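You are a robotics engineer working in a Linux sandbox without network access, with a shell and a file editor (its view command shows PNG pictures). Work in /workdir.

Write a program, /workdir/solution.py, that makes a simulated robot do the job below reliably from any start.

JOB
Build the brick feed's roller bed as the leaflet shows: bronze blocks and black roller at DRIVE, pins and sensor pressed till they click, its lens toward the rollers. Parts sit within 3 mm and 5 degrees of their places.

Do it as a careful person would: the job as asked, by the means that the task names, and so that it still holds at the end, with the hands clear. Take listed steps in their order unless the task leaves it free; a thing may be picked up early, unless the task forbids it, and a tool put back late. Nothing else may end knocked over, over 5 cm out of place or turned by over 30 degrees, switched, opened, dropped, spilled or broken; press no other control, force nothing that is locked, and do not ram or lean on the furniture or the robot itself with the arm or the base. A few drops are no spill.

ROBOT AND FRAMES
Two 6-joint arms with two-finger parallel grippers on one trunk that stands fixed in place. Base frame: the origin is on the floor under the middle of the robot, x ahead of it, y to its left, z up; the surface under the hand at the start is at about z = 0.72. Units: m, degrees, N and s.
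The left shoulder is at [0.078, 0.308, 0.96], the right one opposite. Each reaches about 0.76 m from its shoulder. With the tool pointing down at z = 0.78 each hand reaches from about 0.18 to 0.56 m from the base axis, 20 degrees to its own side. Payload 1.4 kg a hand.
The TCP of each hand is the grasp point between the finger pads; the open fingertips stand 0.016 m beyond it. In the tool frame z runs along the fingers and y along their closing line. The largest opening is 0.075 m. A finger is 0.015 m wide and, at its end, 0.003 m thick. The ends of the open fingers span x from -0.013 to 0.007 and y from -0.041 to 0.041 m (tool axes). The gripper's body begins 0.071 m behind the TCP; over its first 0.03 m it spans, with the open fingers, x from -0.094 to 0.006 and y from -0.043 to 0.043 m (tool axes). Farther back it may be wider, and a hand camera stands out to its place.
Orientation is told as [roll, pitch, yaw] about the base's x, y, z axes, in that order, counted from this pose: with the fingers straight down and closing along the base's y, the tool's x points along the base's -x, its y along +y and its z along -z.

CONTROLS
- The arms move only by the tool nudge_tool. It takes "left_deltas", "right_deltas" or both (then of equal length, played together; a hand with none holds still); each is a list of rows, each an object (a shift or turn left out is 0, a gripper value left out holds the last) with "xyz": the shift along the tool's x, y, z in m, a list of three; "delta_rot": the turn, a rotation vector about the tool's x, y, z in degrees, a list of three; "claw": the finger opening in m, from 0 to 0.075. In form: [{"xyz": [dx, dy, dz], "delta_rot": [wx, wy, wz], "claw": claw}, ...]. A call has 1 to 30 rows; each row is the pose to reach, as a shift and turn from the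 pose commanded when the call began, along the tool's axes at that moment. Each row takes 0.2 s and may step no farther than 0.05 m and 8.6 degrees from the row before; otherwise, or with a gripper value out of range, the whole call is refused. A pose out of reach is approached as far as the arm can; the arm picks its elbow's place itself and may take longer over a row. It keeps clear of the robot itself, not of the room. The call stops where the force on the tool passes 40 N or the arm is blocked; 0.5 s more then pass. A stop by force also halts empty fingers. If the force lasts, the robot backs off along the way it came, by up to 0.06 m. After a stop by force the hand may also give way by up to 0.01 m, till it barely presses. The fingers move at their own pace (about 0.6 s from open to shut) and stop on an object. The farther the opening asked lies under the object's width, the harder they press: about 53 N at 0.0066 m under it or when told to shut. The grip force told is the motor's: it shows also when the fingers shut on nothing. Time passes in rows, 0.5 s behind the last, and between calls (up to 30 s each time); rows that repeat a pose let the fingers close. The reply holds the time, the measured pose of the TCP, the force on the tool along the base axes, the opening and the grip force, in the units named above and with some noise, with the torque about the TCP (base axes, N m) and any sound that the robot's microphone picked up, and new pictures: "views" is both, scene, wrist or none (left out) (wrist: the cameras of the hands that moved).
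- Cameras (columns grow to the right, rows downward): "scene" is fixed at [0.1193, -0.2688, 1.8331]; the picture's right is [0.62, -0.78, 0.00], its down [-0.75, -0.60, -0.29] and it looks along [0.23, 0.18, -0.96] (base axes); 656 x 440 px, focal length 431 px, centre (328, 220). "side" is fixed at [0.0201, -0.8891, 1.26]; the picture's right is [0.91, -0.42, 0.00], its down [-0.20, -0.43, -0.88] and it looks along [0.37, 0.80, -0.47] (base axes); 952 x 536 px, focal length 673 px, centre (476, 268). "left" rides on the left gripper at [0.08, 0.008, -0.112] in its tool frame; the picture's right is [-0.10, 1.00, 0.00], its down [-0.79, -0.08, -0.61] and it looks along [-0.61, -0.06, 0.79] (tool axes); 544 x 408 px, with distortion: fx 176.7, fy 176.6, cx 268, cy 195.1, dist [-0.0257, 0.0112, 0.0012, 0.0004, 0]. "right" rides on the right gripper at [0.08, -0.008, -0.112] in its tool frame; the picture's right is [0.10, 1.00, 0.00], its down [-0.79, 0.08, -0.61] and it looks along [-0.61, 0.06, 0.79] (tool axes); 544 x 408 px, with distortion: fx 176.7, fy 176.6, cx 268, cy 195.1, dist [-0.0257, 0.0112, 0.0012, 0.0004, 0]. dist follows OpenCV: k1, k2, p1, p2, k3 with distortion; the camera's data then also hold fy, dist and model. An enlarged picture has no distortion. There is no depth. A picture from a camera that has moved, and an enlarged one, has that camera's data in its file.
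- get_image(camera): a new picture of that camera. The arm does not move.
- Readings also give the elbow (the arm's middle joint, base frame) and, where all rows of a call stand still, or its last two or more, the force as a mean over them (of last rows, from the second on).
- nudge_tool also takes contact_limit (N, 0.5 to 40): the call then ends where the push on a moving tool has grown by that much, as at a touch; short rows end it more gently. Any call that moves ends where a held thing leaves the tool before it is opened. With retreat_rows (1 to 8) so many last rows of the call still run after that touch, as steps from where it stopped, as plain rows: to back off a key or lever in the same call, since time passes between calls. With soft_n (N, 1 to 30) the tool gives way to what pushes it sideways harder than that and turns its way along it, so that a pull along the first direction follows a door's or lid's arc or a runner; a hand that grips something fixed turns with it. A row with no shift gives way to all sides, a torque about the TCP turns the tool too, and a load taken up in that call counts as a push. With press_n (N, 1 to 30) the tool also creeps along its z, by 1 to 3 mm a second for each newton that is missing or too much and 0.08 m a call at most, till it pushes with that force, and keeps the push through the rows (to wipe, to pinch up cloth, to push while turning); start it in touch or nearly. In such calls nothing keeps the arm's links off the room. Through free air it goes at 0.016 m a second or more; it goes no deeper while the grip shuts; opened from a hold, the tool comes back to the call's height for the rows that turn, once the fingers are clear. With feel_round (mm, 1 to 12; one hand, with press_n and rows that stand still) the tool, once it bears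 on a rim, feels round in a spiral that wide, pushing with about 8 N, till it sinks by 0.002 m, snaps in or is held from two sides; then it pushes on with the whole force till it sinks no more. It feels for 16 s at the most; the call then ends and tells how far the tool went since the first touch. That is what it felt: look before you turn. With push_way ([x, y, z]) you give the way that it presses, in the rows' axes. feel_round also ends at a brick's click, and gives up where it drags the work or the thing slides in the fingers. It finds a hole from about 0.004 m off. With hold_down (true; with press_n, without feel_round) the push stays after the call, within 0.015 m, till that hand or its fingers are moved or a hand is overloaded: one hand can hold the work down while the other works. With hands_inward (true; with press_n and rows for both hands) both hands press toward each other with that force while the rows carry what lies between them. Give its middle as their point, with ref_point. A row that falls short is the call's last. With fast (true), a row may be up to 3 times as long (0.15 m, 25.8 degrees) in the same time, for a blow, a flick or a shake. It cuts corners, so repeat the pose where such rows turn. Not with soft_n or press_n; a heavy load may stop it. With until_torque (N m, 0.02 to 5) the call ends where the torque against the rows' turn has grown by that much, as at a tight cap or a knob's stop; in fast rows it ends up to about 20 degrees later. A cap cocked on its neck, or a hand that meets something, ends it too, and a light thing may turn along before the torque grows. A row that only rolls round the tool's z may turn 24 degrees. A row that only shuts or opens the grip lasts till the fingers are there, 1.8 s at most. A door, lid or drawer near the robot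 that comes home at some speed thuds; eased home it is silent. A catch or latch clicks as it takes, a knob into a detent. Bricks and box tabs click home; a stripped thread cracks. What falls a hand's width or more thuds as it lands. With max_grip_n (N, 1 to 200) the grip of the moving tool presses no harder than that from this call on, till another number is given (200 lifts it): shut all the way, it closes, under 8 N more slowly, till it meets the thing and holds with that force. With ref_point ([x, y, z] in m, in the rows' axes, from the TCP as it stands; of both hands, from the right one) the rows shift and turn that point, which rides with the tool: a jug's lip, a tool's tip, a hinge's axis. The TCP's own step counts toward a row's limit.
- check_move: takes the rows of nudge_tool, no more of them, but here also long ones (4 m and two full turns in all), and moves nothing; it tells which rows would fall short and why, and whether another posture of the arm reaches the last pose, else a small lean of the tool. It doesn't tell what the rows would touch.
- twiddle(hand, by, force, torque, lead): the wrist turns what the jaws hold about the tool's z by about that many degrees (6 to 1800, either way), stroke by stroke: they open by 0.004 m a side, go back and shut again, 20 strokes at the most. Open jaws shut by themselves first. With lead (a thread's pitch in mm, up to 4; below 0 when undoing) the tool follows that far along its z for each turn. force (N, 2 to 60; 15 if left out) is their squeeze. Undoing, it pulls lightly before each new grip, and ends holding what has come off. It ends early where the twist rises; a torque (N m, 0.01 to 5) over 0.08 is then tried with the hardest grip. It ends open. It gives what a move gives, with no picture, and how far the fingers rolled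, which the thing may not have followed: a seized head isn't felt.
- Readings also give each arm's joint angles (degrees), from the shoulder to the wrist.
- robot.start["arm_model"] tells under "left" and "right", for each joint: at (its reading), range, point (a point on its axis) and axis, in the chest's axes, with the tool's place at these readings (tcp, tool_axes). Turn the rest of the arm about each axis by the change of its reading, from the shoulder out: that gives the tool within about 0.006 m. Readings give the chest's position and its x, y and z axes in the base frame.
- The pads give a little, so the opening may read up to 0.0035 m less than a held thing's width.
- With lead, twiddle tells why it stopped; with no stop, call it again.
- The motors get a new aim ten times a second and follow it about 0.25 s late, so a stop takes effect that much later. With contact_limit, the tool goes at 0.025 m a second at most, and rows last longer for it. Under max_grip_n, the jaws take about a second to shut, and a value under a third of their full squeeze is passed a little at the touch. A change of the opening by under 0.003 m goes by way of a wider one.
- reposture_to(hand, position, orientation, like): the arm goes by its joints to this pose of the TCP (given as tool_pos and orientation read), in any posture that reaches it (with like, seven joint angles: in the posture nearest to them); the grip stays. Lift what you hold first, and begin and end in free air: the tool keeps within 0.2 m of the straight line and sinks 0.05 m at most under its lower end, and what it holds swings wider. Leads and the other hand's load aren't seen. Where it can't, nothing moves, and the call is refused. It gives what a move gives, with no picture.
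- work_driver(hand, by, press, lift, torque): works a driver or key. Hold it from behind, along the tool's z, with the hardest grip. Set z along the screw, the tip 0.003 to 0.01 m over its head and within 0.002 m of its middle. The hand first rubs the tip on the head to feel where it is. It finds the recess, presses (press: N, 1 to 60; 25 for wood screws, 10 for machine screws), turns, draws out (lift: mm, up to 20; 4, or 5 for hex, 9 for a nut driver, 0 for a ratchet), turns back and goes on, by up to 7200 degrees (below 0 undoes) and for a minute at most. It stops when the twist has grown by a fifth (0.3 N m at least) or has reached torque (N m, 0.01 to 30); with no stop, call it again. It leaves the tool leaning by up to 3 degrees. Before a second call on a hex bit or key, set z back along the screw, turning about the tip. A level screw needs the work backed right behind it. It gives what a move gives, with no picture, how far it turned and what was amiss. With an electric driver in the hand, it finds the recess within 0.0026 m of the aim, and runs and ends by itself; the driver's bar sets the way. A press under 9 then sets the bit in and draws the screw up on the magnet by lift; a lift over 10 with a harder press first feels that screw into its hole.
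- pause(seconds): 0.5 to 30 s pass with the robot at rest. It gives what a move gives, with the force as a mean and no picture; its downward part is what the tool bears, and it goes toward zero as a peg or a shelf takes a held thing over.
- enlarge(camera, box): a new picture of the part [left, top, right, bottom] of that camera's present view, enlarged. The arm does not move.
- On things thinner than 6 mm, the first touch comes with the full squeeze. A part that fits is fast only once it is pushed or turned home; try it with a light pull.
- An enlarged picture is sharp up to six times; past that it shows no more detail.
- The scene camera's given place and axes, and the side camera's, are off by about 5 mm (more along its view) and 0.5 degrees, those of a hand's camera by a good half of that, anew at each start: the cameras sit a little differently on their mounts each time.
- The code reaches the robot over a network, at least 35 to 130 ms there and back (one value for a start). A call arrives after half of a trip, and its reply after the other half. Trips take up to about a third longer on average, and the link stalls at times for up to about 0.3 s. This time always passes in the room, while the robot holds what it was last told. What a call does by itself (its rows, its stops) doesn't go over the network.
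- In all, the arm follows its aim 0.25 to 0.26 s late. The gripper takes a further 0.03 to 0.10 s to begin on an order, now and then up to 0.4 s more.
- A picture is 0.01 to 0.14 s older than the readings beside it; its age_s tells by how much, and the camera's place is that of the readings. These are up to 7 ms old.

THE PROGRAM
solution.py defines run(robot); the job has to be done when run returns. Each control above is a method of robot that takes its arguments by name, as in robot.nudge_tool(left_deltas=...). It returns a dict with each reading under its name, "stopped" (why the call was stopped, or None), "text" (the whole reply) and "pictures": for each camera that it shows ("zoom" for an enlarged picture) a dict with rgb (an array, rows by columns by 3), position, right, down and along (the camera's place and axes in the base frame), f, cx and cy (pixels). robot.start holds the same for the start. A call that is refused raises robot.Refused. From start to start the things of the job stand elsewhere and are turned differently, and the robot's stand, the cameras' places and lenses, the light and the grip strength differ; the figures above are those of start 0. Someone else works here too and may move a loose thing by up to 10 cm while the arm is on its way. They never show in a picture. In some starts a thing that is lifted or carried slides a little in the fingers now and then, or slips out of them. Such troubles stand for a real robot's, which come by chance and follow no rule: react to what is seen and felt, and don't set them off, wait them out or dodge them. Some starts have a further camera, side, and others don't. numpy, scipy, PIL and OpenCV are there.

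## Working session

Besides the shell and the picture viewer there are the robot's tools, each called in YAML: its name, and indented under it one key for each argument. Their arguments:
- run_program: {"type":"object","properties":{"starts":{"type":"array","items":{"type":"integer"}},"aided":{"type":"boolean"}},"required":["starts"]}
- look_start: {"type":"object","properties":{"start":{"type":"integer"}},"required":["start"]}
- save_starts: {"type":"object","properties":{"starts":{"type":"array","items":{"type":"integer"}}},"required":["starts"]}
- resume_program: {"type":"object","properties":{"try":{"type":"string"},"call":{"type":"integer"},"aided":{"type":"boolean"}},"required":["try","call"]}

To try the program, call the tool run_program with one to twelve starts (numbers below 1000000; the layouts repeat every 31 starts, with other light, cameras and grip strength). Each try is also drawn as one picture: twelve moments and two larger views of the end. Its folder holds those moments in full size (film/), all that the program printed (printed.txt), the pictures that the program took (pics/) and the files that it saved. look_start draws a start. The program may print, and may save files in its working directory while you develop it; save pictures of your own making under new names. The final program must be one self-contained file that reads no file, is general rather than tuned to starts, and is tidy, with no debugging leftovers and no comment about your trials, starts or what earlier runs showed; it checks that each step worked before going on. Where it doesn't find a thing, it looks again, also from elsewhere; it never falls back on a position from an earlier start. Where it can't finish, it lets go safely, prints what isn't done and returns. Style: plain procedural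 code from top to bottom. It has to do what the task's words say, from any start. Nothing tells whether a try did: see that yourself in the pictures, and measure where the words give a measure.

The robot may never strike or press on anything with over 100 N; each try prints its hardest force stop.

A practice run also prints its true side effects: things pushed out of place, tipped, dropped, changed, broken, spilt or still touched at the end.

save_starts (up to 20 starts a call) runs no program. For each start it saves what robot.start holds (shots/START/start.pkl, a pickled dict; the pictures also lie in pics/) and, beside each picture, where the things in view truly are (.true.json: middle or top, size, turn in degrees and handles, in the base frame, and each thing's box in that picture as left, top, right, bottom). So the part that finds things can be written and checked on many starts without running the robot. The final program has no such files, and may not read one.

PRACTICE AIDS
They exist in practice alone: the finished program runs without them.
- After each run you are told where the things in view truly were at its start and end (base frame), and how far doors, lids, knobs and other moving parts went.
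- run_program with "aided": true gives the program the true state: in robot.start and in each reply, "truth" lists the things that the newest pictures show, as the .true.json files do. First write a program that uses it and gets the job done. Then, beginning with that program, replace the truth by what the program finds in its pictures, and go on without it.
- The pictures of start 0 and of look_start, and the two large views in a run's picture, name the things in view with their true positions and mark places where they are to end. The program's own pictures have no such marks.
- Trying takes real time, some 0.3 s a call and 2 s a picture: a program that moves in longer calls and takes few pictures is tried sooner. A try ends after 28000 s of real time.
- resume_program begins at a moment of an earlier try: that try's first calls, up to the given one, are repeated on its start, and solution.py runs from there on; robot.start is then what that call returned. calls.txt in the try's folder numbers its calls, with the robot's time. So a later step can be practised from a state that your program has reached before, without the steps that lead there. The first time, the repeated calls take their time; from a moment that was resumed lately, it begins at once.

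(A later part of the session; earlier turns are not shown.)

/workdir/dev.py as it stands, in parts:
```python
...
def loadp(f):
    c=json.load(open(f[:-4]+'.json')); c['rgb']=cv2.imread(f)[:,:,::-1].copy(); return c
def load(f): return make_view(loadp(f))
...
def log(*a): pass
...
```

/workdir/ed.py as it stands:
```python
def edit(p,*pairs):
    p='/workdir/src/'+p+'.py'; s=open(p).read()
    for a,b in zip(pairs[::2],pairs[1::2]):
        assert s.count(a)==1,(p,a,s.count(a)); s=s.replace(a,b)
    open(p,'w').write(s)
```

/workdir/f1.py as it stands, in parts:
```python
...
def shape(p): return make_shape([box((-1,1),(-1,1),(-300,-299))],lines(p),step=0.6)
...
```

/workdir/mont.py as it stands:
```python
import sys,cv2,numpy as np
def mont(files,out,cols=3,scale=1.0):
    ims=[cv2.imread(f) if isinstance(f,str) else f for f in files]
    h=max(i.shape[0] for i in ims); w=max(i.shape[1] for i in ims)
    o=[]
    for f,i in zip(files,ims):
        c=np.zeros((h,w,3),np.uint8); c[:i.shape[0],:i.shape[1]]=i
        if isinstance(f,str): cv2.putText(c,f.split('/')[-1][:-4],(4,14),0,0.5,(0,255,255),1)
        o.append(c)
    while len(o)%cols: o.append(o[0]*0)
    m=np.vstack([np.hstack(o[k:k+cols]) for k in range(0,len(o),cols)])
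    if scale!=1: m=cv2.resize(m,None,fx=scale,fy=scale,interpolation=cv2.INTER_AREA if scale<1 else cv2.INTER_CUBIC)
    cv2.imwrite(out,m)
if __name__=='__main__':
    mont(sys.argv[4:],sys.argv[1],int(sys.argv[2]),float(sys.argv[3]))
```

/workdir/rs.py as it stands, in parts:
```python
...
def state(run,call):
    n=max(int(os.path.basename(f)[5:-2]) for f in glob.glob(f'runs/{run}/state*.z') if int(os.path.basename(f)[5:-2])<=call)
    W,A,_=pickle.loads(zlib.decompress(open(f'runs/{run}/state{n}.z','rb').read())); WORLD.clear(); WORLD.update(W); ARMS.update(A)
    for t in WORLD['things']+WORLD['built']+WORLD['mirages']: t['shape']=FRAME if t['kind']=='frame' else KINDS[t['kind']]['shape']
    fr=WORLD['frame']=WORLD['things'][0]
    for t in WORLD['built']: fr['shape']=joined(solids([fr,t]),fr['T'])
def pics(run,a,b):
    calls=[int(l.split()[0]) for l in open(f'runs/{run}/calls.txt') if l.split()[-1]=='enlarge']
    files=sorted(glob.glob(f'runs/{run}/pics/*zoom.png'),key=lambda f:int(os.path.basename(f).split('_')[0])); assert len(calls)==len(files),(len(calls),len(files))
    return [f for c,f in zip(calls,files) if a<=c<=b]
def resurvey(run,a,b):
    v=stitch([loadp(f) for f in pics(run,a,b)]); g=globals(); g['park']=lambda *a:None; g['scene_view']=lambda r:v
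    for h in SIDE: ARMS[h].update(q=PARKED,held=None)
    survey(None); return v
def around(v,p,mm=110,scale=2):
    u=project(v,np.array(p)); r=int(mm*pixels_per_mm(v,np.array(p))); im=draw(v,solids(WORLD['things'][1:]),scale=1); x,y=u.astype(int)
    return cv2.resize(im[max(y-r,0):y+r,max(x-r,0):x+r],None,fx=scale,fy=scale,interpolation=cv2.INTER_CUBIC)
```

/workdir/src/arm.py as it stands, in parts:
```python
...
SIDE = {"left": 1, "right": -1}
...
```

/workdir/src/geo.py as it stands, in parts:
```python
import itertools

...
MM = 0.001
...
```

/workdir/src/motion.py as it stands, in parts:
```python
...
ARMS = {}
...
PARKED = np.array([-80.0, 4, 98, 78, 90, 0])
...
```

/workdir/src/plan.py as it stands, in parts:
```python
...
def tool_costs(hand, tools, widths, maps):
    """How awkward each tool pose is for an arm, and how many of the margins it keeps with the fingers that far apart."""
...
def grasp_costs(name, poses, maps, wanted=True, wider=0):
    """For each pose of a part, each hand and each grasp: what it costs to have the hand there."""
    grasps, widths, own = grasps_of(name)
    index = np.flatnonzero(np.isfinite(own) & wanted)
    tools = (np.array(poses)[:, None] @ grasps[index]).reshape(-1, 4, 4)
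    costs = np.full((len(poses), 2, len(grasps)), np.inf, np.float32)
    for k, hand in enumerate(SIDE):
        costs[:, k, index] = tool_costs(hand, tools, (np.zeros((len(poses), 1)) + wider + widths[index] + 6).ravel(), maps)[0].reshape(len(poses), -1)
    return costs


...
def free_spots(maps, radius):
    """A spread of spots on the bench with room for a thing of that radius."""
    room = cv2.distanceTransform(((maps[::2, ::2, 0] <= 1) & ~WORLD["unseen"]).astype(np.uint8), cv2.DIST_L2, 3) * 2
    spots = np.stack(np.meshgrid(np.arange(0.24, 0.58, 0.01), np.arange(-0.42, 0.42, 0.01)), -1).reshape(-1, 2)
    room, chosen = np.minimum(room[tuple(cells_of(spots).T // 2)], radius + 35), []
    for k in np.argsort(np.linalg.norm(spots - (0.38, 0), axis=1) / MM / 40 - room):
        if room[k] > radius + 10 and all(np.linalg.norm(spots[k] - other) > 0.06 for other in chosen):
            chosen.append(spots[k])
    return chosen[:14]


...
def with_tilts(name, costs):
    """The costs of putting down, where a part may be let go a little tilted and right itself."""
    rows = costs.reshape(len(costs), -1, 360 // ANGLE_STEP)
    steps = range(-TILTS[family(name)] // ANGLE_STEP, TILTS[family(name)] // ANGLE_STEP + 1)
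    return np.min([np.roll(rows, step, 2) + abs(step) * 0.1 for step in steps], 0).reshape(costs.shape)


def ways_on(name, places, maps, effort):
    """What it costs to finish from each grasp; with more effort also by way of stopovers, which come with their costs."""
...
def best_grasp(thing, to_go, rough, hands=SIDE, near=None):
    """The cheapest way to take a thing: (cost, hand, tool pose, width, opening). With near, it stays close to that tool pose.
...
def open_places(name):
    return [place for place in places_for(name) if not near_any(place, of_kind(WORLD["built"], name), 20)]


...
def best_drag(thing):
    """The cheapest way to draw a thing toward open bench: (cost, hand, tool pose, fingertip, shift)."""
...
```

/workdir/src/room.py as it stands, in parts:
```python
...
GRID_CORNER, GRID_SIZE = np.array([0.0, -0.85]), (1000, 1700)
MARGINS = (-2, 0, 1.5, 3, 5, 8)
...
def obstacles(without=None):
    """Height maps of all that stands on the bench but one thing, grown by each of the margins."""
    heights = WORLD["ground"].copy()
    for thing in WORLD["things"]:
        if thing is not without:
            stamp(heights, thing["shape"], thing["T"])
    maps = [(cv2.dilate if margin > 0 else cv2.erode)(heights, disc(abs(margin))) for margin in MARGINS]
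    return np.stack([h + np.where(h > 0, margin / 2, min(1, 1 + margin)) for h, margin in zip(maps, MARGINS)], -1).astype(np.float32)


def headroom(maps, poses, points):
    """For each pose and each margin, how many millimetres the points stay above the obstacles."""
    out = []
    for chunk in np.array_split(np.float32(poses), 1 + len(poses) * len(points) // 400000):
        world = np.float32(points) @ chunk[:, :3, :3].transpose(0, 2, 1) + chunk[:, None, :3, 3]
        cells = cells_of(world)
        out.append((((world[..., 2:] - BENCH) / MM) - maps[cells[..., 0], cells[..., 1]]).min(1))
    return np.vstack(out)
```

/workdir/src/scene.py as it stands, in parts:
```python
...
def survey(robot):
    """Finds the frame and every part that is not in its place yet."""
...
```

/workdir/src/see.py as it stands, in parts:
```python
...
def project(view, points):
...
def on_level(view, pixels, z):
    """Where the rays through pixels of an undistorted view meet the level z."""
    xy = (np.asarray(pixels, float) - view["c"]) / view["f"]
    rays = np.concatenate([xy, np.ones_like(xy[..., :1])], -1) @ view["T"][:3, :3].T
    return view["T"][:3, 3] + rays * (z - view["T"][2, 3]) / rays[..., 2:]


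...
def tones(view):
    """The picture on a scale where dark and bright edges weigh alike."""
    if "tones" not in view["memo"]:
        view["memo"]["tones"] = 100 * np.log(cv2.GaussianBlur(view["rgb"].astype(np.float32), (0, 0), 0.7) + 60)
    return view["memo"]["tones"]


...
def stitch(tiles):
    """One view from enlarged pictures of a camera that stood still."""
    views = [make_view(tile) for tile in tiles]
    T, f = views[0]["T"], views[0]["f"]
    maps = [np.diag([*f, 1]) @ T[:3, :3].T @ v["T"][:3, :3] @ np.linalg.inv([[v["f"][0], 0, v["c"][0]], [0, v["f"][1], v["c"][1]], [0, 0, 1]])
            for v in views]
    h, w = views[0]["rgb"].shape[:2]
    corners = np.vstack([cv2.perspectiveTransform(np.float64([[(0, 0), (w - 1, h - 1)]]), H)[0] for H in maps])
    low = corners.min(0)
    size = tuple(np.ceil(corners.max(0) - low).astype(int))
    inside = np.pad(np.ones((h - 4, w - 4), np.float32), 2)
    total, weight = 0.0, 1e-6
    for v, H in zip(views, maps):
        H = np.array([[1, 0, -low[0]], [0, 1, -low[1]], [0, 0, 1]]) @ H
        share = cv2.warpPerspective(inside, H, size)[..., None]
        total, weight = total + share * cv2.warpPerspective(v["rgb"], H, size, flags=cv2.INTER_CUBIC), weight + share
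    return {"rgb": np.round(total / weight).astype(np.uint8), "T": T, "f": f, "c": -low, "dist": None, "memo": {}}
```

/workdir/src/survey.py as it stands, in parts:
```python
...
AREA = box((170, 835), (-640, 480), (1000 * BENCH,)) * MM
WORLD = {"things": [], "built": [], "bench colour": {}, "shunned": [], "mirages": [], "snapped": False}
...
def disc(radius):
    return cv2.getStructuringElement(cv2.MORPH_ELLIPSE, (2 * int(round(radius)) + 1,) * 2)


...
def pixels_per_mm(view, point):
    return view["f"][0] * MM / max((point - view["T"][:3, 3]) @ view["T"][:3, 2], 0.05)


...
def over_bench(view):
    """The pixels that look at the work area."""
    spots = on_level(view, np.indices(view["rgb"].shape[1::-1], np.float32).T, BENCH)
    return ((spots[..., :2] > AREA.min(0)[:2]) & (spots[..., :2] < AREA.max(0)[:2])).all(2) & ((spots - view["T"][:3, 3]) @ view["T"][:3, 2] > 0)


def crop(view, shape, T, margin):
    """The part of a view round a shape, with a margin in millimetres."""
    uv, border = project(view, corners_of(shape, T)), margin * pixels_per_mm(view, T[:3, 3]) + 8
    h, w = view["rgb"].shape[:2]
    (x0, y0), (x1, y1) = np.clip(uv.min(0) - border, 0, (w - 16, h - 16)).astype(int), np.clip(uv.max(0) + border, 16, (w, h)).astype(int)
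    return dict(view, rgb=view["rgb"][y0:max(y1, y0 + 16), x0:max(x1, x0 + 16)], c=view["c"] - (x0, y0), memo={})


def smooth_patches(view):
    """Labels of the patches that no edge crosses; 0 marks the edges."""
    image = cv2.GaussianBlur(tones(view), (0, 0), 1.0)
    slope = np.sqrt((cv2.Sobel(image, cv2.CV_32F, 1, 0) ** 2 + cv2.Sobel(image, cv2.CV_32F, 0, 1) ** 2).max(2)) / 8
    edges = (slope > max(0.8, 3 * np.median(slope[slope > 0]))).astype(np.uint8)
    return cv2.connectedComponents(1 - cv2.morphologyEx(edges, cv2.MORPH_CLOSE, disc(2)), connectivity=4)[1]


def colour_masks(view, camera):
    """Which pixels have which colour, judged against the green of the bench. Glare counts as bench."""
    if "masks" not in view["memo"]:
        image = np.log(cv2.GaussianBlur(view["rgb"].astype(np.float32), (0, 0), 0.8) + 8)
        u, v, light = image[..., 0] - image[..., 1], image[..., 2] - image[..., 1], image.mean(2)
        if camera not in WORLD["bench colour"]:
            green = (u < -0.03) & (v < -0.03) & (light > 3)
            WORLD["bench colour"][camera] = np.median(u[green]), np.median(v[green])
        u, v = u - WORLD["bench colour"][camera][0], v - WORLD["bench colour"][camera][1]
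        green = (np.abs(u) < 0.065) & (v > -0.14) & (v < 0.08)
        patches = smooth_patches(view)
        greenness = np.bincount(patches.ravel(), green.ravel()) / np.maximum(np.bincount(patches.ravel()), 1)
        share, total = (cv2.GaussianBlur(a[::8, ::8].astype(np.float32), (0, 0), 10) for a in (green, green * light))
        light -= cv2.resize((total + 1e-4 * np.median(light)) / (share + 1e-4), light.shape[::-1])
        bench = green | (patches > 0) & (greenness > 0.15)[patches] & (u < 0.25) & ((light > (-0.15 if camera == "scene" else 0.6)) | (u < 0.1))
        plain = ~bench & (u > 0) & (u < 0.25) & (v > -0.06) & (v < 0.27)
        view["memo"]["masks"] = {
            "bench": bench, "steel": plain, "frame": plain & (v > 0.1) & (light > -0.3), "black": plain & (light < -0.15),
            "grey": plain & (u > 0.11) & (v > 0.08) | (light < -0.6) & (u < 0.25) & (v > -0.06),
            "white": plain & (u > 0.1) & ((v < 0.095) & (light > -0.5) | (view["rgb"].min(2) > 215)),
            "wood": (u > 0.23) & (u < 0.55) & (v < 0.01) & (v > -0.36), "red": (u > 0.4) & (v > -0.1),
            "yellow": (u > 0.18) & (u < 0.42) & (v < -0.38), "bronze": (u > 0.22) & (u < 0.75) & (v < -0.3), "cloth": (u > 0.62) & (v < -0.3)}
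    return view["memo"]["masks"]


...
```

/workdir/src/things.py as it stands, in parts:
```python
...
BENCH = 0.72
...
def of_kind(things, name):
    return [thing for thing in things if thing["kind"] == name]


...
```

View /workdir/runs/018_start11/film.png

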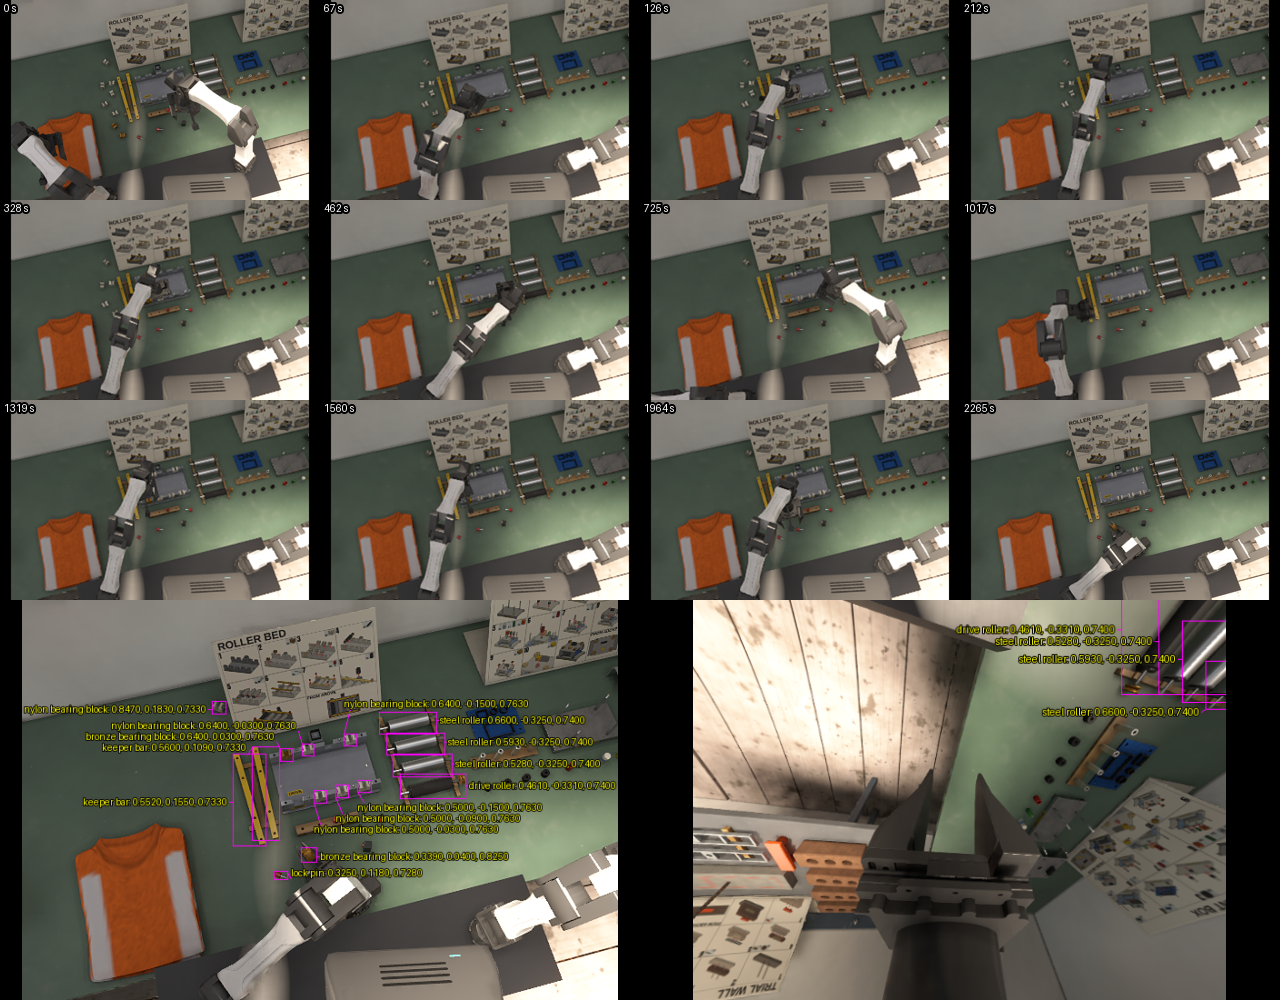

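```bash
cd /workdir; export OMP_NUM_THREADS=1; cat > /tmp/a.py <<'E'
exec(open('rs.py').read())
r='018_start11'
f=pics(r,260,261); print(f)
v=stitch([loadp(x) for x in pics(r,268,281)]) if 0 else None
print([l for l in open(f'runs/{r}/calls.txt') if 264<=int(l.split()[0])<=282] if 1 else '')
ims=[cv2.imread(x) for x in f]+[cv2.imread(f'runs/{r}/o0260_6_block.jpg')]
cv2.imwrite('/tmp/m.png',np.hstack(ims))
E
python3 /tmp/a.py; ls runs/018_start11/film; cat runs/018_start11/printed.txt
```

```text
['runs/018_start11/pics/303_zoom.png', 'runs/018_start11/pics/304_zoom.png']
['264 917.2 s nudge_tool\n', '265 918.4 s reposture_to\n', '266 926.1 s nudge_tool\n', '267 928.1 s nudge_tool\n', '268 928.6 s enlarge\n', '269 958.7 s enlarge\n', '270 959.3 s enlarge\n', '271 959.8 s enlarge\n', '272 960.3 s enlarge\n', '273 960.8 s enlarge\n', '274 961.3 s enlarge\n', '275 961.8 s enlarge\n', '276 962.2 s enlarge\n', '277 962.7 s enlarge\n', '278 963.2 s enlarge\n', '279 963.7 s enlarge\n', '280 964.2 s enlarge\n', '281 964.7 s enlarge\n', '282 1001.3 s nudge_tool\n']
00_0s.png
01_67s.png
02_126s.png
03_212s.png
04_328s.png
05_462s.png
06_725s.png
07_1017s.png
08_1319s.png
09_1560s.png
10_1964s.png
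11_2265s.png
Trying again: a nylon block is not where it was
Trying again: a nylon block is not where it was
Trying again: a nylon block can't be reached
Trying again: a nylon block is not where it was
Trying again: the fingers missed a nylon block
Trying again: a nylon block can't be reached
Trying again: a nylon block is not where it was
Trying again: a nylon block is not where it was
Trying again: a nylon block can't be reached
Trying again: stopped in row 5 (left hand): the force on the tool passed its limit at 45 N (the readings are from after the stop); the commanded pose is now the measured one
Trying again: it found no way there; nothing moved
Trying again: it found no way there; nothing moved
Trying again: it found no way there; nothing moved
Trying again: it found no way there; nothing moved
Not done: 1 x nylon block, 1 x drive roller, 3 x steel roller, 2 x bar, 4 x pin, 1 x sensor
```

View /tmp/m.png

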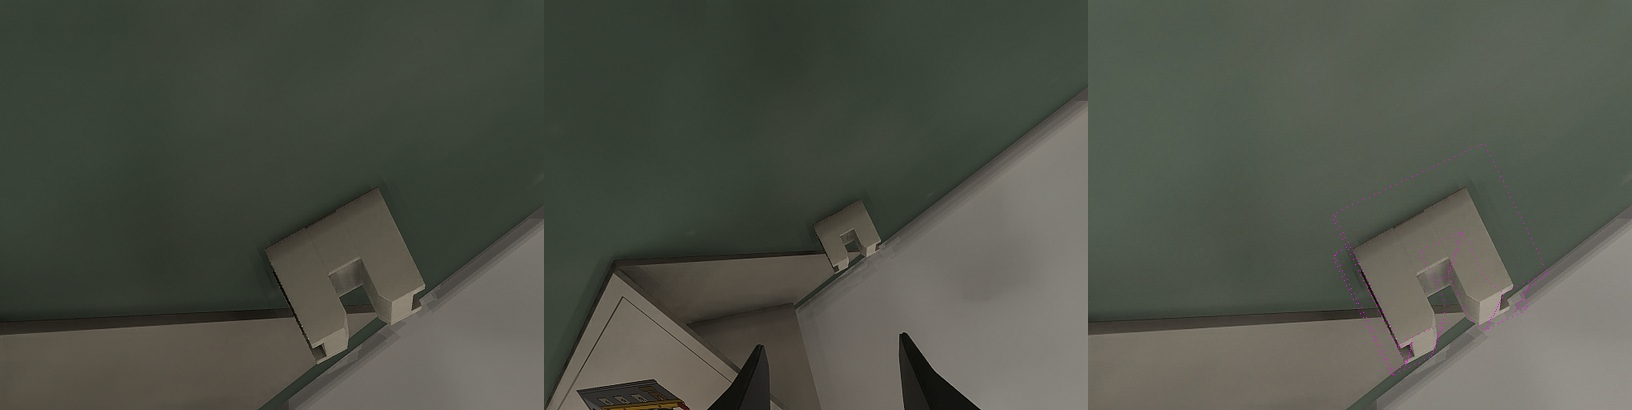

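```bash
cd /workdir; cat > /tmp/a.py <<'E'
import cv2,glob,numpy as np
fs=sorted(glob.glob('runs/018_start11/film/*.png')); ims=[cv2.imread(f) for f in fs]; print(ims[0].shape)
c=[cv2.putText(cv2.resize(i[70:260,130:320],None,fx=1.7,fy=1.7,interpolation=cv2.INTER_CUBIC),f.split('/')[-1],(3,14),0,.5,(0,255,255)) for i,f in zip(ims,fs)]
cv2.imwrite('/tmp/m.png',np.vstack([np.hstack(c[:4]),np.hstack(c[4:8])]))
E
python3 /tmp/a.py; cat shots/11/pics/*scene*.true.json | python3 -c "
import json,sys
t=json.load(sys.stdin); t=t['things'] if isinstance(t,dict) else t
for x in t: print(x['name'],x['centre'])"
```

```text
(400, 640, 3)
bronze bearing block [0.42, 0.235, 0.733]
bronze bearing block [0.359, 0.204, 0.733]
nylon bearing block [0.548, 0.262, 0.733]
nylon bearing block [0.485, 0.218, 0.733]
nylon bearing block [0.66, 0.256, 0.733]
nylon bearing block [0.599, 0.213, 0.733]
nylon bearing block [0.794, 0.211, 0.733]
nylon bearing block [0.659, 0.204, 0.733]
drive roller [0.461, -0.331, 0.74]
steel roller [0.528, -0.325, 0.74]
steel roller [0.593, -0.325, 0.74]
steel roller [0.66, -0.325, 0.74]
keeper bar [0.552, 0.155, 0.733]
keeper bar [0.56, 0.109, 0.733]
lock pin [0.325, 0.118, 0.728]
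lock pin [0.343, 0.01, 0.728]
```

View /tmp/m.png

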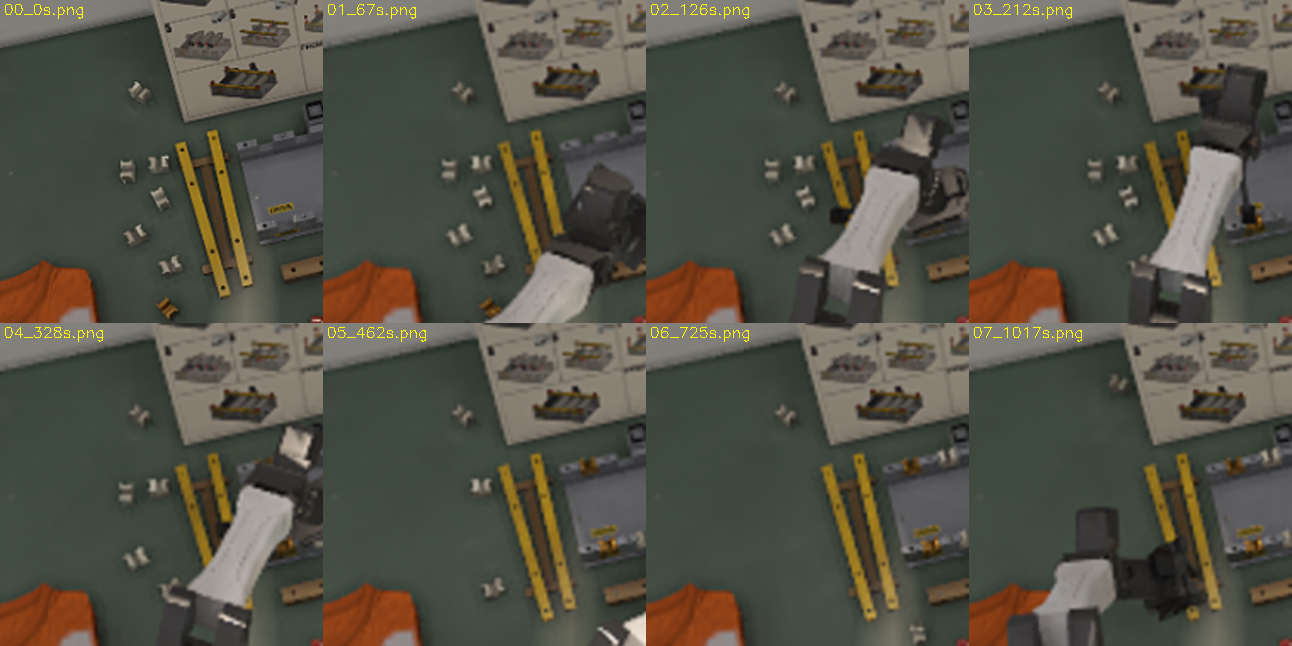

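```bash
cd /workdir; export OMP_NUM_THREADS=1; cat t3.py; cat tt.sh; ls /tmp/sv*.pkl /tmp/th*.pkl | wc -l; cat > mem.py <<'E'
exec(open('rs.py').read())
import tracemalloc, resource
def m(name,f):
    tracemalloc.reset_peak(); t=time.process_time(); r=f(); c,p=tracemalloc.get_traced_memory(); print('%-14s now %4d peak %4d rss %4d  %.1fs'%(name,c>>20,p>>20,resource.getrusage(0).ru_maxrss>>10,time.process_time()-t)); return r
tracemalloc.start(); m('base',lambda:0)
r='018_start11'; state(r,60); tiles=[loadp(f) for f in pics(r,268,281)]
v=m('stitch',lambda:stitch(tiles)); print(v['rgb'].shape)
m('masks',lambda:colour_masks(v,'scene'))
g=globals(); g['park']=lambda *a:None; g['scene_view']=lambda r:v
for h in SIDE: ARMS[h].update(q=PARKED,held=None)
m('survey',lambda:survey(None)); m('ground',map_ground)
state(r,60)
maps=m('obstacles',obstacles)
for name in ('nylon block','pin','sensor'):
    w=m('ways0',lambda:ways_on(name,open_places(name),maps,0)); w=m('ways2',lambda:ways_on(name,open_places(name),maps,2))
    th=of_kind(WORLD['things'],name)[-1]
    print(m('grasp',lambda:best_grasp(th,w[0],False))[0]); print(m('rough',lambda:best_grasp(th,w[0],True))[0])
m('drag',lambda:best_drag(th))
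E
python3 mem.py
```

```text
exec(open('dev.py').read())
def lean(T): return '%d/%d'%(np.degrees(np.arccos(-T[2,2]))*np.sign(-T[2,0]+1e-6),np.degrees(np.arcsin(T[2,1])))
only=os.environ.get('ONLY','')
for s in map(int,sys.argv[1:]):
    fake(s); line='%d (%.2f,%.2f)'%(s,*WORLD['frame']['T'][:2,3]); t0=time.time()
    for name in STEPS:
        out=[]
        while open_places(name):
            places=open_places(name); t=of_kind(WORLD['things'],name)[0]; j=0
            if name[:3] in only or not only:
              try:
                t,c,to_go,rough,stops,onward=best_plan(name)
                if c>9: print(best_drag(t)); raise Mishap()
                c,h,tool,w,o=best_grasp(t,to_go,rough)
                ARMS[h].update(grip=inverse(tool)@t['T'],width=w); maps=obstacles(t)
                j=int(np.argmin([best_release(h,release_poses(name,p),maps)[1]+0.3*(p[0,3]<WORLD['frame']['T'][0,3]) for p in places]))
                out.append('%.1f%s%s(%s)'%(c,h[0],'R' if rough else 's' if len(stops) else '',lean(tool)) if c>1.7 else '.')
              except Mishap: out.append('NO(%d,%d)'%tuple(1000*t['T'][:2,3]))
            t['T']=places[j]; fr=WORLD['frame']; fr['shape']=joined(solids([fr,t]),fr['T']); WORLD.update(things=without(WORLD['things'],t),built=WORLD['built']+[t])
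        line+=' '+name[:2]+':'+''.join(out)
    print(line,'%.0fs'%(time.time()-t0),flush=True)
export OMP_NUM_THREADS=1; python t.py 0 1 2 3 4 5 6 7 8 9 > /tmp/a.txt 2>&1 & python t.py 10 11 12 13 14 15 16 17 18 19 > /tmp/b.txt 2>&1; wait; cat /tmp/a.txt /tmp/b.txt
40
base           now    0 peak    0 rss   94  0.0s
stitch         now   36 peak  172 rss  273  1.9s
(1547, 2223, 3)
masks          now  111 peak  275 rss  389  0.9s
survey         now  118 peak  436 rss  581  36.9s
ground         now  118 peak  433 rss  608  1.0s
obstacles      now  157 peak  319 rss  608  0.4s
ways0          now  157 peak  187 rss  608  1.5s
ways2          now  157 peak  656 rss  754  21.8s
grasp          now  157 peak  358 rss  754  0.2s
0.4831920990347862
rough          now  157 peak  358 rss  754  1.1s
0.4831920990347862
ways0          now  158 peak  319 rss  754  4.1s
ways2          now  157 peak  318 rss  754  8.5s
grasp          now  157 peak  358 rss  754  0.8s
0.2797220557928085
rough          now  157 peak  358 rss  754  0.6s
0.2797220557928085
ways0          now  158 peak  159 rss  754  0.4s
ways2          now  158 peak  439 rss  754  10.1s
grasp          now  158 peak  359 rss  754  0.3s
1.2558978141642
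rough          now  158 peak  359 rss  754  1.8s
1.2558978141642
drag           now  158 peak  359 rss  754  1.3s
```

```bash
cd /workdir; export OMP_NUM_THREADS=1; cp -r src old/src18; cat > /tmp/e.py <<'E'
from ed import edit
edit('survey','''    spots = on_level(view, np.indices(view["rgb"].shape[1::-1], np.float32).T, BENCH)
    return ((spots[..., :2] > AREA.min(0)[:2]) & (spots[..., :2] < AREA.max(0)[:2])).all(2) & ((spots - view["T"][:3, 3]) @ view["T"][:3, 2] > 0)
''','''    h, w = view["rgb"].shape[:2]
    spots = on_level(view, 4 * np.indices((w // 4, h // 4)).T + 2, BENCH)
    inside = ((spots[..., :2] > AREA.min(0)[:2]) & (spots[..., :2] < AREA.max(0)[:2])).all(2) & ((spots - view["T"][:3, 3]) @ view["T"][:3, 2] > 0)
    return cv2.resize(inside.astype(np.uint8), (w, h), interpolation=cv2.INTER_NEAREST) > 0
''','''    image = cv2.GaussianBlur(tones(view), (0, 0), 1.0)
    slope = np.sqrt((cv2.Sobel(image, cv2.CV_32F, 1, 0) ** 2 + cv2.Sobel(image, cv2.CV_32F, 0, 1) ** 2).max(2)) / 8
''','''    slope = 0
    for channel in cv2.split(view["rgb"]):
        image = cv2.GaussianBlur(tones({"rgb": channel, "memo": {}}), (0, 0), 1.0)
        slope = np.maximum(slope, cv2.magnitude(cv2.Sobel(image, cv2.CV_32F, 1, 0), cv2.Sobel(image, cv2.CV_32F, 0, 1)) / 8)
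''','''        image = np.log(cv2.GaussianBlur(view["rgb"].astype(np.float32), (0, 0), 0.8) + 8)
        u, v, light = image[..., 0] - image[..., 1], image[..., 2] - image[..., 1], image.mean(2)
''','''        patches = smooth_patches(view)
        u, light, v = (np.log(cv2.GaussianBlur(channel.astype(np.float32), (0, 0), 0.8) + 8) for channel in cv2.split(view["rgb"]))
        u, v, light = u - light, v - light, (u + light + v) / 3
''','''        patches = smooth_patches(view)
        greenness = np.bincount(patches.ravel(), green.ravel()) / np.maximum(np.bincount(patches.ravel()), 1)
''','''        sizes = np.bincount(patches.ravel())
        greenness = np.bincount(patches[green], minlength=len(sizes)) / np.maximum(sizes, 1)
''')
edit('see','''    total, weight = 0.0, 1e-6
    for v, H in zip(views, maps):
        H = np.array([[1, 0, -low[0]], [0, 1, -low[1]], [0, 0, 1]]) @ H
        share = cv2.warpPerspective(inside, H, size)[..., None]
        total, weight = total + share * cv2.warpPerspective(v["rgb"], H, size, flags=cv2.INTER_CUBIC), weight + share
    return {"rgb": np.round(total / weight).astype(np.uint8), "T": T, "f": f, "c": -low, "dist": None, "memo": {}}
''','''    rgb, weight = np.zeros((*size[::-1], 3), np.uint8), np.zeros(size[::-1], np.float32)
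    for v, H in zip(views, maps):
        H = np.array([[1, 0, -low[0]], [0, 1, -low[1]], [0, 0, 1]]) @ H
        share = cv2.warpPerspective(inside, H, size)
        rgb = cv2.blendLinear(rgb, cv2.warpPerspective(v["rgb"], H, size, flags=cv2.INTER_CUBIC), weight, share)
        weight += share
    return {"rgb": rgb, "T": T, "f": f, "c": -low, "dist": None, "memo": {}}
''')
edit('room','''    maps = [(cv2.dilate if margin > 0 else cv2.erode)(heights, disc(abs(margin))) for margin in MARGINS]
    return np.stack([h + np.where(h > 0, margin / 2, min(1, 1 + margin)) for h, margin in zip(maps, MARGINS)], -1).astype(np.float32)
''','''    maps = np.empty((*GRID_SIZE, len(MARGINS)), np.int16)
    for k, margin in enumerate(MARGINS):
        wide = (cv2.dilate if margin > 0 else cv2.erode)(heights, disc(abs(margin)))
        maps[..., k] = 10 * np.where(wide > 0, wide + margin / 2, min(1, 1 + margin))
    return maps
''','''"""Height maps of all that stands on the bench but one thing, grown by each of the margins."""''','''"""Height maps (tenths of a millimetre) of all that stands on the bench but one thing, grown by each of the margins."""''',
'''1 + len(poses) * len(points) // 400000''','''1 + len(poses) * len(points) // 100000''',
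'''        out.append((((world[..., 2:] - BENCH) / MM) - maps[cells[..., 0], cells[..., 1]]).min(1))
''','''        tops = np.int16((np.minimum(world[..., 2:], BENCH + 3) - BENCH) * (10 / MM))
        out.append((tops - maps[cells[..., 0], cells[..., 1]]).min(1) / 10)
''')
edit('plan','''    tools = (np.array(poses)[:, None] @ grasps[index]).reshape(-1, 4, 4)
    costs = np.full((len(poses), 2, len(grasps)), np.inf, np.float32)
    for k, hand in enumerate(SIDE):
        costs[:, k, index] = tool_costs(hand, tools, (np.zeros((len(poses), 1)) + wider + widths[index] + 6).ravel(), maps)[0].reshape(len(poses), -1)
''','''    poses, openings = np.array(poses), np.zeros((len(poses), 1)) + wider + widths[index] + 6
    costs = np.full((len(poses), 2, len(grasps)), np.inf, np.float32)
    for first in range(0, len(poses), 60):
        some = slice(first, first + 60)
        tools = (poses[some, None] @ grasps[index]).reshape(-1, 4, 4)
        for k, hand in enumerate(SIDE):
            costs[some, k, index] = tool_costs(hand, tools, openings[some].ravel(), maps)[0].reshape(openings[some].shape)
''','''(maps[::2, ::2, 0] <= 1)''','''(maps[::2, ::2, 0] <= 10)''','''    return np.min([np.roll(rows, step, 2) + abs(step) * 0.1 for step in steps], 0).reshape(costs.shape)
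''','''    return functools.reduce(np.minimum, (np.roll(rows, step, 2) + abs(step) * 0.1 for step in steps)).reshape(costs.shape)
''')
edit('geo','import itertools','import functools\nimport itertools')
E
python3 /tmp/e.py; grep -n "maps\[" src/*.py dev.py; python3 mem.py
```

```text
src/plan.py:41:        some = some[headroom(maps[..., :1], tools[some], points[::17])[:, 0] > 0]
src/plan.py:87:    room = cv2.distanceTransform(((maps[::2, ::2, 0] <= 10) & ~WORLD["unseen"]).astype(np.uint8), cv2.DIST_L2, 3) * 2
src/plan.py:106:    return poses[headroom(maps[..., -1:], raised(poses, 2), shape["points"][::5])[:, 0] > 0] if len(poses) else poses
src/room.py:62:        maps[..., k] = 10 * np.where(wide > 0, wide + margin / 2, min(1, 1 + margin))
src/room.py:73:        out.append((tops - maps[cells[..., 0], cells[..., 1]]).min(1) / 10)
src/see.py:127:        gap = maps[way, np.clip(uv[..., 1], 0, h - 1), np.clip(uv[..., 0], 0, w - 1)]
base           now    0 peak    0 rss   94  0.0s
stitch         now   36 peak   83 rss  185  1.1s
(1547, 2223, 3)
masks          now   72 peak  141 rss  244  0.4s
survey         now   79 peak  200 rss  314  31.5s
ground         now   79 peak  154 rss  314  0.5s
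obstacles      now   98 peak  126 rss  314  0.1s
ways0          now   98 peak  106 rss  314  1.0s
ways2          now   99 peak  187 rss  319  18.3s
grasp          now   99 peak  146 rss  319  0.2s
0.4831920990347862
rough          now   99 peak  146 rss  319  1.3s
0.4831920990347862
ways0          now   99 peak  124 rss  319  4.2s
ways2          now   99 peak  124 rss  319  8.7s
grasp          now   99 peak  146 rss  319  0.8s
0.2797220557928085
rough          now   99 peak  146 rss  319  0.8s
0.2797220557928085
ways0          now   99 peak  100 rss  319  0.6s
ways2          now   99 peak  161 rss  319  12.3s
grasp          now   99 peak  146 rss  319  0.3s
1.2558978141642
rough          now   99 peak  146 rss  319  2.0s
1.2558978141642
drag           now   99 peak  146 rss  319  1.5s
```

```bash
cd /workdir; grep -v "  see" runs/018_start6/log.txt | cut -c1-240 | awk '/drive roller/{f=1} f' | head -70; ls runs/018_start6 | grep state | tr '\n' ' '; for r in runs/017* runs/018*; do echo "$r: $(grep -c . $r/printed.txt) | $(grep -E 'STOP' $r/log.txt | cut -c1-4 | tr '\n' ' ') | $(grep -E 'MISHAP' $r/log.txt | cut -c1-70 | sed 's/MISHAP//' | head -6 | tr '\n' ';')"; done
```

```text
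353 plan drive roller 0 0.37 [ 466.8 -314.2  740.4]
355 TAKE right 0.41 lean 36.23 cant 0.24 open 52.40 q [  7.4  45.7  99.   37.9 127.7  92.4]
361 grasp miss [ 1.8 -0.1  0.8  0.  -0.4 -0. ]
362   > nudge_tool r {'max_grip_n': 50} F [-0.7 -0.8  0.1] w 35.40 g 45.40  
364 in hand [-0.  -1.6  0.   0.  -0.1 -0.2]
364 PUT right 0.32 [ 0.  90.  50.7 10.  -5.   0.4] q [ 36.7  58.9  70.6   9.6 106.5  27.3]
365   > nudge_tool r {} F [ 0.7  0.6 -0.1] w 0.20 g 43.70 STOP stopped in row 25 (right hand): the held thing left the tool; the commanded pose is now the measured one
365 MISHAP stopped in row 25 (right hand): the held thing left the tool; the commanded pose is now the measured one
367   > nudge_tool r {'contact_limit': 30} F [ 0.7 -0.1 -1.5] w 0.20 g 44.00  
381 plan drive roller 0 4.71 [565.3  82.2 780.3]
381 plan drive roller 1 4.71 [565.3  82.2 780.3]
381 plan drive roller 2 4.71 [565.3  82.2 780.3]
384 MISHAP a drive roller is not where it was
386   > nudge_tool l {'max_grip_n': 200} F [-0.7  0.2  0. ] w 58.00 g 0.10  
387   > nudge_tool l {'contact_limit': 30} F [ 0.4  0.4 -1.6] w 58.00 g 0.00  
417 MISHAP a drive roller is missing
419   > nudge_tool r {'max_grip_n': 200} F [-1.6 -0.8 -0.8] w 74.90 g 0.10  
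420   > nudge_tool r {'contact_limit': 30} F [-0.4  0.5 -0.4] w 74.90 g 0.00  
433 plan drive roller 0 5.03 [569.2  81.6 780.2]
433 plan drive roller 1 5.03 [569.2  81.6 780.2]
433 plan drive roller 2 5.03 [569.2  81.6 780.2]
437 MISHAP a drive roller is not where it was
439   > nudge_tool r {'max_grip_n': 200} F [-0.4  0.5  0.7] w 57.90 g 0.10  
440   > nudge_tool r {'contact_limit': 30} F [-0.3 -0.9 -1.7] w 57.90 g 0.10  
471 MISHAP a drive roller is missing
473   > nudge_tool r {'max_grip_n': 200} F [-0.7 -0.1 -0.1] w 75.00 g 0.10  
474   > nudge_tool r {'contact_limit': 30} F [-0.2  0.4 -0.9] w 75.00 g 0.10  
487 plan drive roller 0 5.12 [569.3  81.6 780. ]
487 plan drive roller 1 5.12 [569.3  81.6 780. ]
487 plan drive roller 2 5.12 [569.3  81.6 780. ]
491 MISHAP a drive roller is not where it was
493   > nudge_tool l {'max_grip_n': 200} F [-0.5 -0.5  0.2] w 58.30 g 0.10  
494   > nudge_tool l {'contact_limit': 30} F [-0.7 -0.4 -0.9] w 58.30 g 0.10  
496 end 3416.76
state118.z state143.z state224.z state254.z state272.z state301.z state322.z state353.z state53.z state69.z state94.z runs/017_start14: 1 | 568  621   | 
runs/017_start17: 1 | 521  592   | 
runs/017_start19: 9 | 409  889   | 409  stopped in row 10 (left hand): the held thing left the tool;530  a pin does not go in;628  a pin does not go in;668  a pin does not go in;706  a pin does not go in;742  a pin does not go in;
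runs/017_start2: 12 | 445  447  663  799  814   | 445  stopped in row 4 (right hand): the arm was blocked; the com;592  a pin does not go in;677  the fingers missed a pin;709  a pin does not go in;746  a pin does not go in;814  stopped in row 6 (right hand): the held thing left the tool;
runs/017_start3: 2 | 701   | 238  a nylon block does not go in;
runs/017_start6: 12 | 446  677  710   | 218  a nylon block does not go in;446  stopped in row 9 (right hand): the held thing left the tool;710  stopped in row 19 (right hand): the held thing left the too;729  a pin is not where it was;832  a pin does not go in;870  a pin does not go in;
runs/018_start0: 0 |  | 
runs/018_start10: 0 |  | 
runs/018_start11: 15 | 533   | 261  a nylon block is not where it was;285  a nylon block is not where it was;316  a nylon block can't be reached;347  a nylon block is not where it was;387  the fingers missed a nylon block;418  a nylon block can't be reached;
runs/018_start12: 1 | 512  578  641  696   | 
runs/018_start13: 1 | 546   | 
runs/018_start19: 2 |  | 504  the fingers missed a pin;
runs/018_start2: 3 | 699  716  743  762  808   | 552  a pin does not go in;628  the fingers missed a pin;
runs/018_start4: 1 | 595  646  665   | 
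runs/018_start5: 0 |  | 
runs/018_start6: 9 | 154  365   | 154  stopped in row 9 (left hand): the held thing left the tool;;173  a nylon block is not where it was;365  stopped in row 25 (right hand): the held thing left the too;384  a drive roller is not where it was;417  a drive roller is missing;437  a drive roller is not where it was;
runs/018_start7: 2 | 514   | 112  a nylon block is not where it was;
runs/018_start8: 3 | 123  378  579   | 123  stopped in row 11 (left hand): the held thing left the tool;378  stopped in row 8 (right hand): the held thing left the tool;
```

```bash
cd /workdir; export OMP_NUM_THREADS=1; grep STOP runs/018_start{12,13,2,4,7,8}/log.txt | cut -c1-220; cat > /tmp/a.py <<'E'
exec(open('rs.py').read())
r='018_start6'; state(r,353); print([l.split()[0] for l in open(f'runs/{r}/calls.txt') if 366<=int(l.split()[0])<=385 and 'enlarge' in l])
v=resurvey(r,370,381); t=of_kind(WORLD['things'],'drive roller')[0]; print(t['sure'],t['T'])
a=around(v,t['T'][:3,3],120,1.5); ims=[cv2.imread(f) for f in pics(r,382,384)]
b=np.vstack(ims[:2]); a=cv2.resize(a,(b.shape[0],)*2); cv2.imwrite('/tmp/m.png',np.hstack([a,b]))
E
python3 /tmp/a.py
```

```text
runs/018_start12/log.txt:512   > nudge_tool l {} F [ 1.2 -0.2 -0.2] w 14.70 g 38.40 STOP heard: snap | stops so far: 1 | stopped in row 5 (left hand): the arm was blocked; the commanded pose is now the measured one
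runs/018_start12/log.txt:578   > nudge_tool r {} F [-0.9 -0.2  0.9] w 14.60 g 38.20 STOP stops so far: 2 | stopped in row 5 (right hand): the arm was blocked; the commanded pose is now the measured one
runs/018_start12/log.txt:641   > nudge_tool l {} F [-1.6  2.8  2.2] w 15.10 g 36.70 STOP heard: snap | stops so far: 3 | stopped in row 5 (left hand): the arm was blocked (hand on something outside); the commanded pose i
runs/018_start12/log.txt:696   > nudge_tool r {} F [-0.3 -1.2  1.4] w 19.10 g 35.90 STOP stops so far: 4 | stopped in row 5 (right hand): the arm was blocked; the commanded pose is now the measured one
runs/018_start13/log.txt:546   > nudge_tool l {} F [ 0.8 -0.5  0.8] w 14.90 g 32.30 STOP heard: snap | stops so far: 1 | stopped in row 5 (left hand): the arm was blocked (hand on something outside); the commanded pose i
runs/018_start2/log.txt:699   > nudge_tool l {} F [-0.6  1.5  0.3] w 14.80 g 36.40 STOP stops so far: 1 | stopped in row 5 (left hand): the arm was blocked; the commanded pose is now the measured one
runs/018_start2/log.txt:716   > nudge_tool l {} F [-0.3 -0.1  0.8] w 0.00 g 39.10 STOP heard: snap | stops so far: 2 | stopped in row 5 (left hand): the arm was blocked (hand on something outside); the commanded pose is 
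runs/018_start2/log.txt:743   > nudge_tool l {} F [-0.1  0.6  0.2] w 14.20 g 36.30 STOP stops so far: 3 | stopped in row 5 (left hand): the arm was blocked; the commanded pose is now the measured one
runs/018_start2/log.txt:762   > nudge_tool l {} F [ 0.1 -0.5  0.6] w 0.20 g 35.90 STOP heard: snap | stops so far: 4 | stopped in row 5 (left hand): the arm was blocked (hand on something outside); the commanded pose is 
runs/018_start2/log.txt:808   > nudge_tool r {} F [-1.  -0.5 -0.5] w 14.80 g 35.60 STOP stops so far: 5 | stopped in row 5 (right hand): the arm was blocked; the commanded pose is now the measured one
runs/018_start4/log.txt:595   > nudge_tool r {} F [-1.  -0.3  1.6] w 14.60 g 37.70 STOP heard: snap | stops so far: 1 | stopped in row 5 (right hand): the arm was blocked; the commanded pose is now the measured one
runs/018_start4/log.txt:646   > nudge_tool l {} F [-0.6  0.5  0.8] w 14.80 g 34.50 STOP stops so far: 2 | stopped in row 5 (left hand): the arm was blocked; the commanded pose is now the measured one
runs/018_start4/log.txt:665   > nudge_tool l {} F [ 0.1  0.7 -0.1] w 0.00 g 43.80 STOP heard: snap | stops so far: 3 | stopped in row 5 (left hand): the arm was blocked (hand on something outside); the commanded pose is 
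runs/018_start7/log.txt:514   > nudge_tool r {} F [-0.1 -1.  -0.2] w 14.60 g 35.70 STOP stops so far: 1 | stopped in row 5 (right hand): the arm was blocked; the commanded pose is now the measured one
runs/018_start8/log.txt:123   > nudge_tool l {} F [-0.3 -0.2  0.1] w 0.00 g 29.30 STOP stopped in row 11 (left hand): the held thing left the tool; the commanded pose is now the measured one
runs/018_start8/log.txt:378   > nudge_tool r {} F [ 1.   0.2 -0.8] w 0.00 g 37.50 STOP stopped in row 8 (right hand): the held thing left the tool; the commanded pose is now the measured one
runs/018_start8/log.txt:579   > nudge_tool r {} F [ 0.6 -0.3 -0.9] w 14.60 g 35.50 STOP stops so far: 1 | stopped in row 5 (right hand): the arm was blocked; the commanded pose is now the measured one
['371', '372', '373', '374', '375', '376', '377', '378', '379', '380', '381', '383', '384']
1.0657754010695188 [[ 0.99  0.17 -0.03  0.57]
 [-0.17  0.99  0.01  0.08]
 [ 0.03 -0.    1.    0.78]
 [ 0.    0.    0.    1.  ]]
```

View /tmp/m.png

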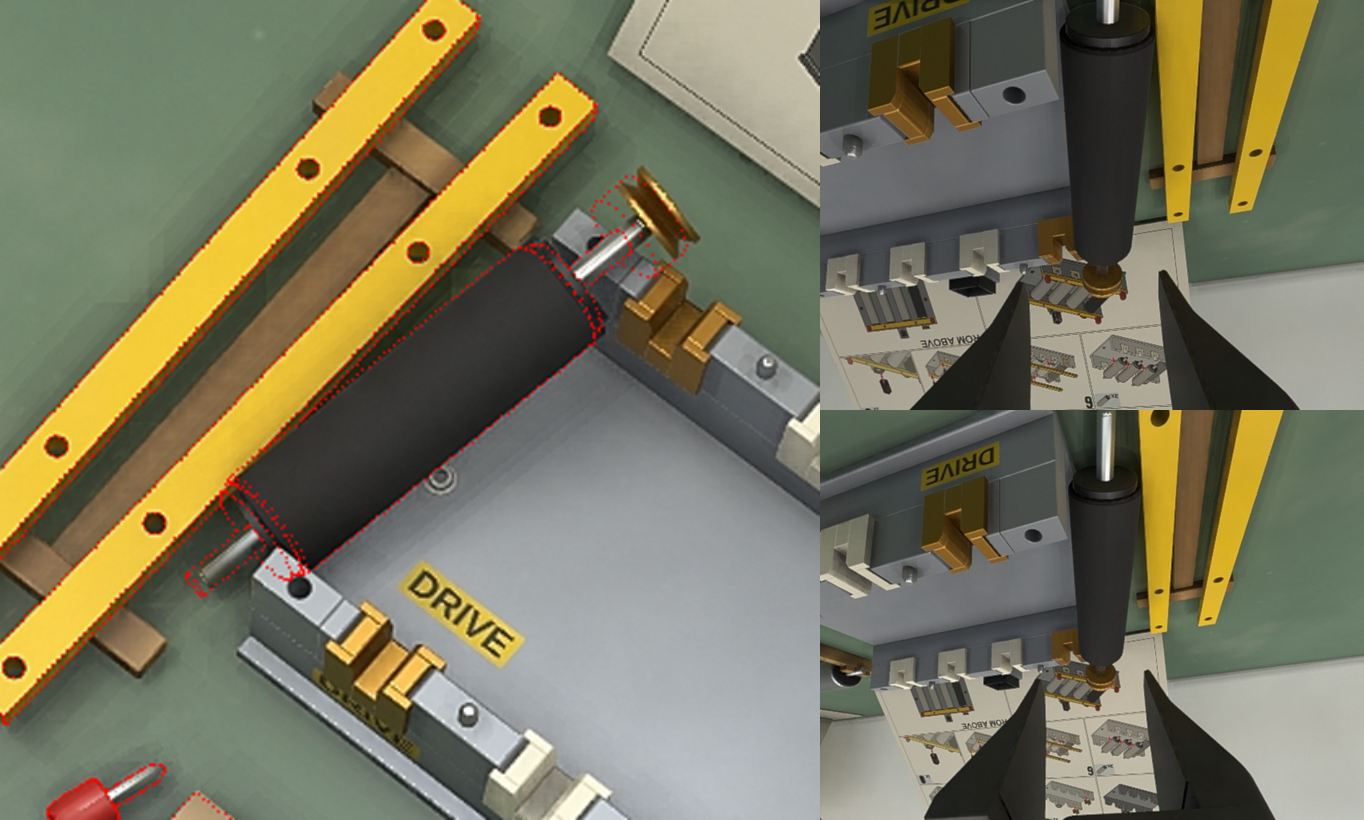

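```bash
cd /workdir; export OMP_NUM_THREADS=1; cat > /tmp/a.py <<'E'
exec(open('rs.py').read())
def scene_calls(r,after):
    c=[int(l.split()[0]) for l in open(f'runs/{r}/calls.txt') if l.split()[-1]=='enlarge' and int(l.split()[0])>after]
    for i in range(len(c)):
        if c[i+7]==c[i]+7:
            j=i
            while j+1<len(c) and c[j+1]==c[j]+1: j+=1
            return c[i],c[j]
rows=[]
for r,c in (('018_start2',552),('018_start19',504),('017_start6',710),('018_start8',378)):
    state(r,c); WORLD.setdefault('mirages',[]); a,b=scene_calls(r,c); v=stitch([loadp(f) for f in pics(r,a,b)]); v['T']=WORLD['scene error']@v['T']
    m=colour_masks(v,'scene'); u=project(v,WORLD['frame']['T'][:3,3]).astype(int); R=int(190*pixels_per_mm(v,WORLD['frame']['T'][:3,3]))
    w=np.s_[max(u[1]-R,0):u[1]+R,max(u[0]-R,0):u[0]+R]
    im=v['rgb'][w][:,:,::-1]; k=np.dstack([m['frame'][w],m['steel'][w],m['black'][w]]).astype(np.uint8)*255
    rows.append(np.vstack([cv2.resize(x,(440,440),interpolation=cv2.INTER_AREA) for x in (im,k)]))
cv2.imwrite('/tmp/m.png',np.hstack(rows))
E
sed -i "s/for t in WORLD\['things'\]+WORLD\['built'\]+WORLD\['mirages'\]/for t in WORLD['things']+WORLD['built']+WORLD.get('mirages',[])/" rs.py; python3 /tmp/a.py
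```

```text
(no output)
```

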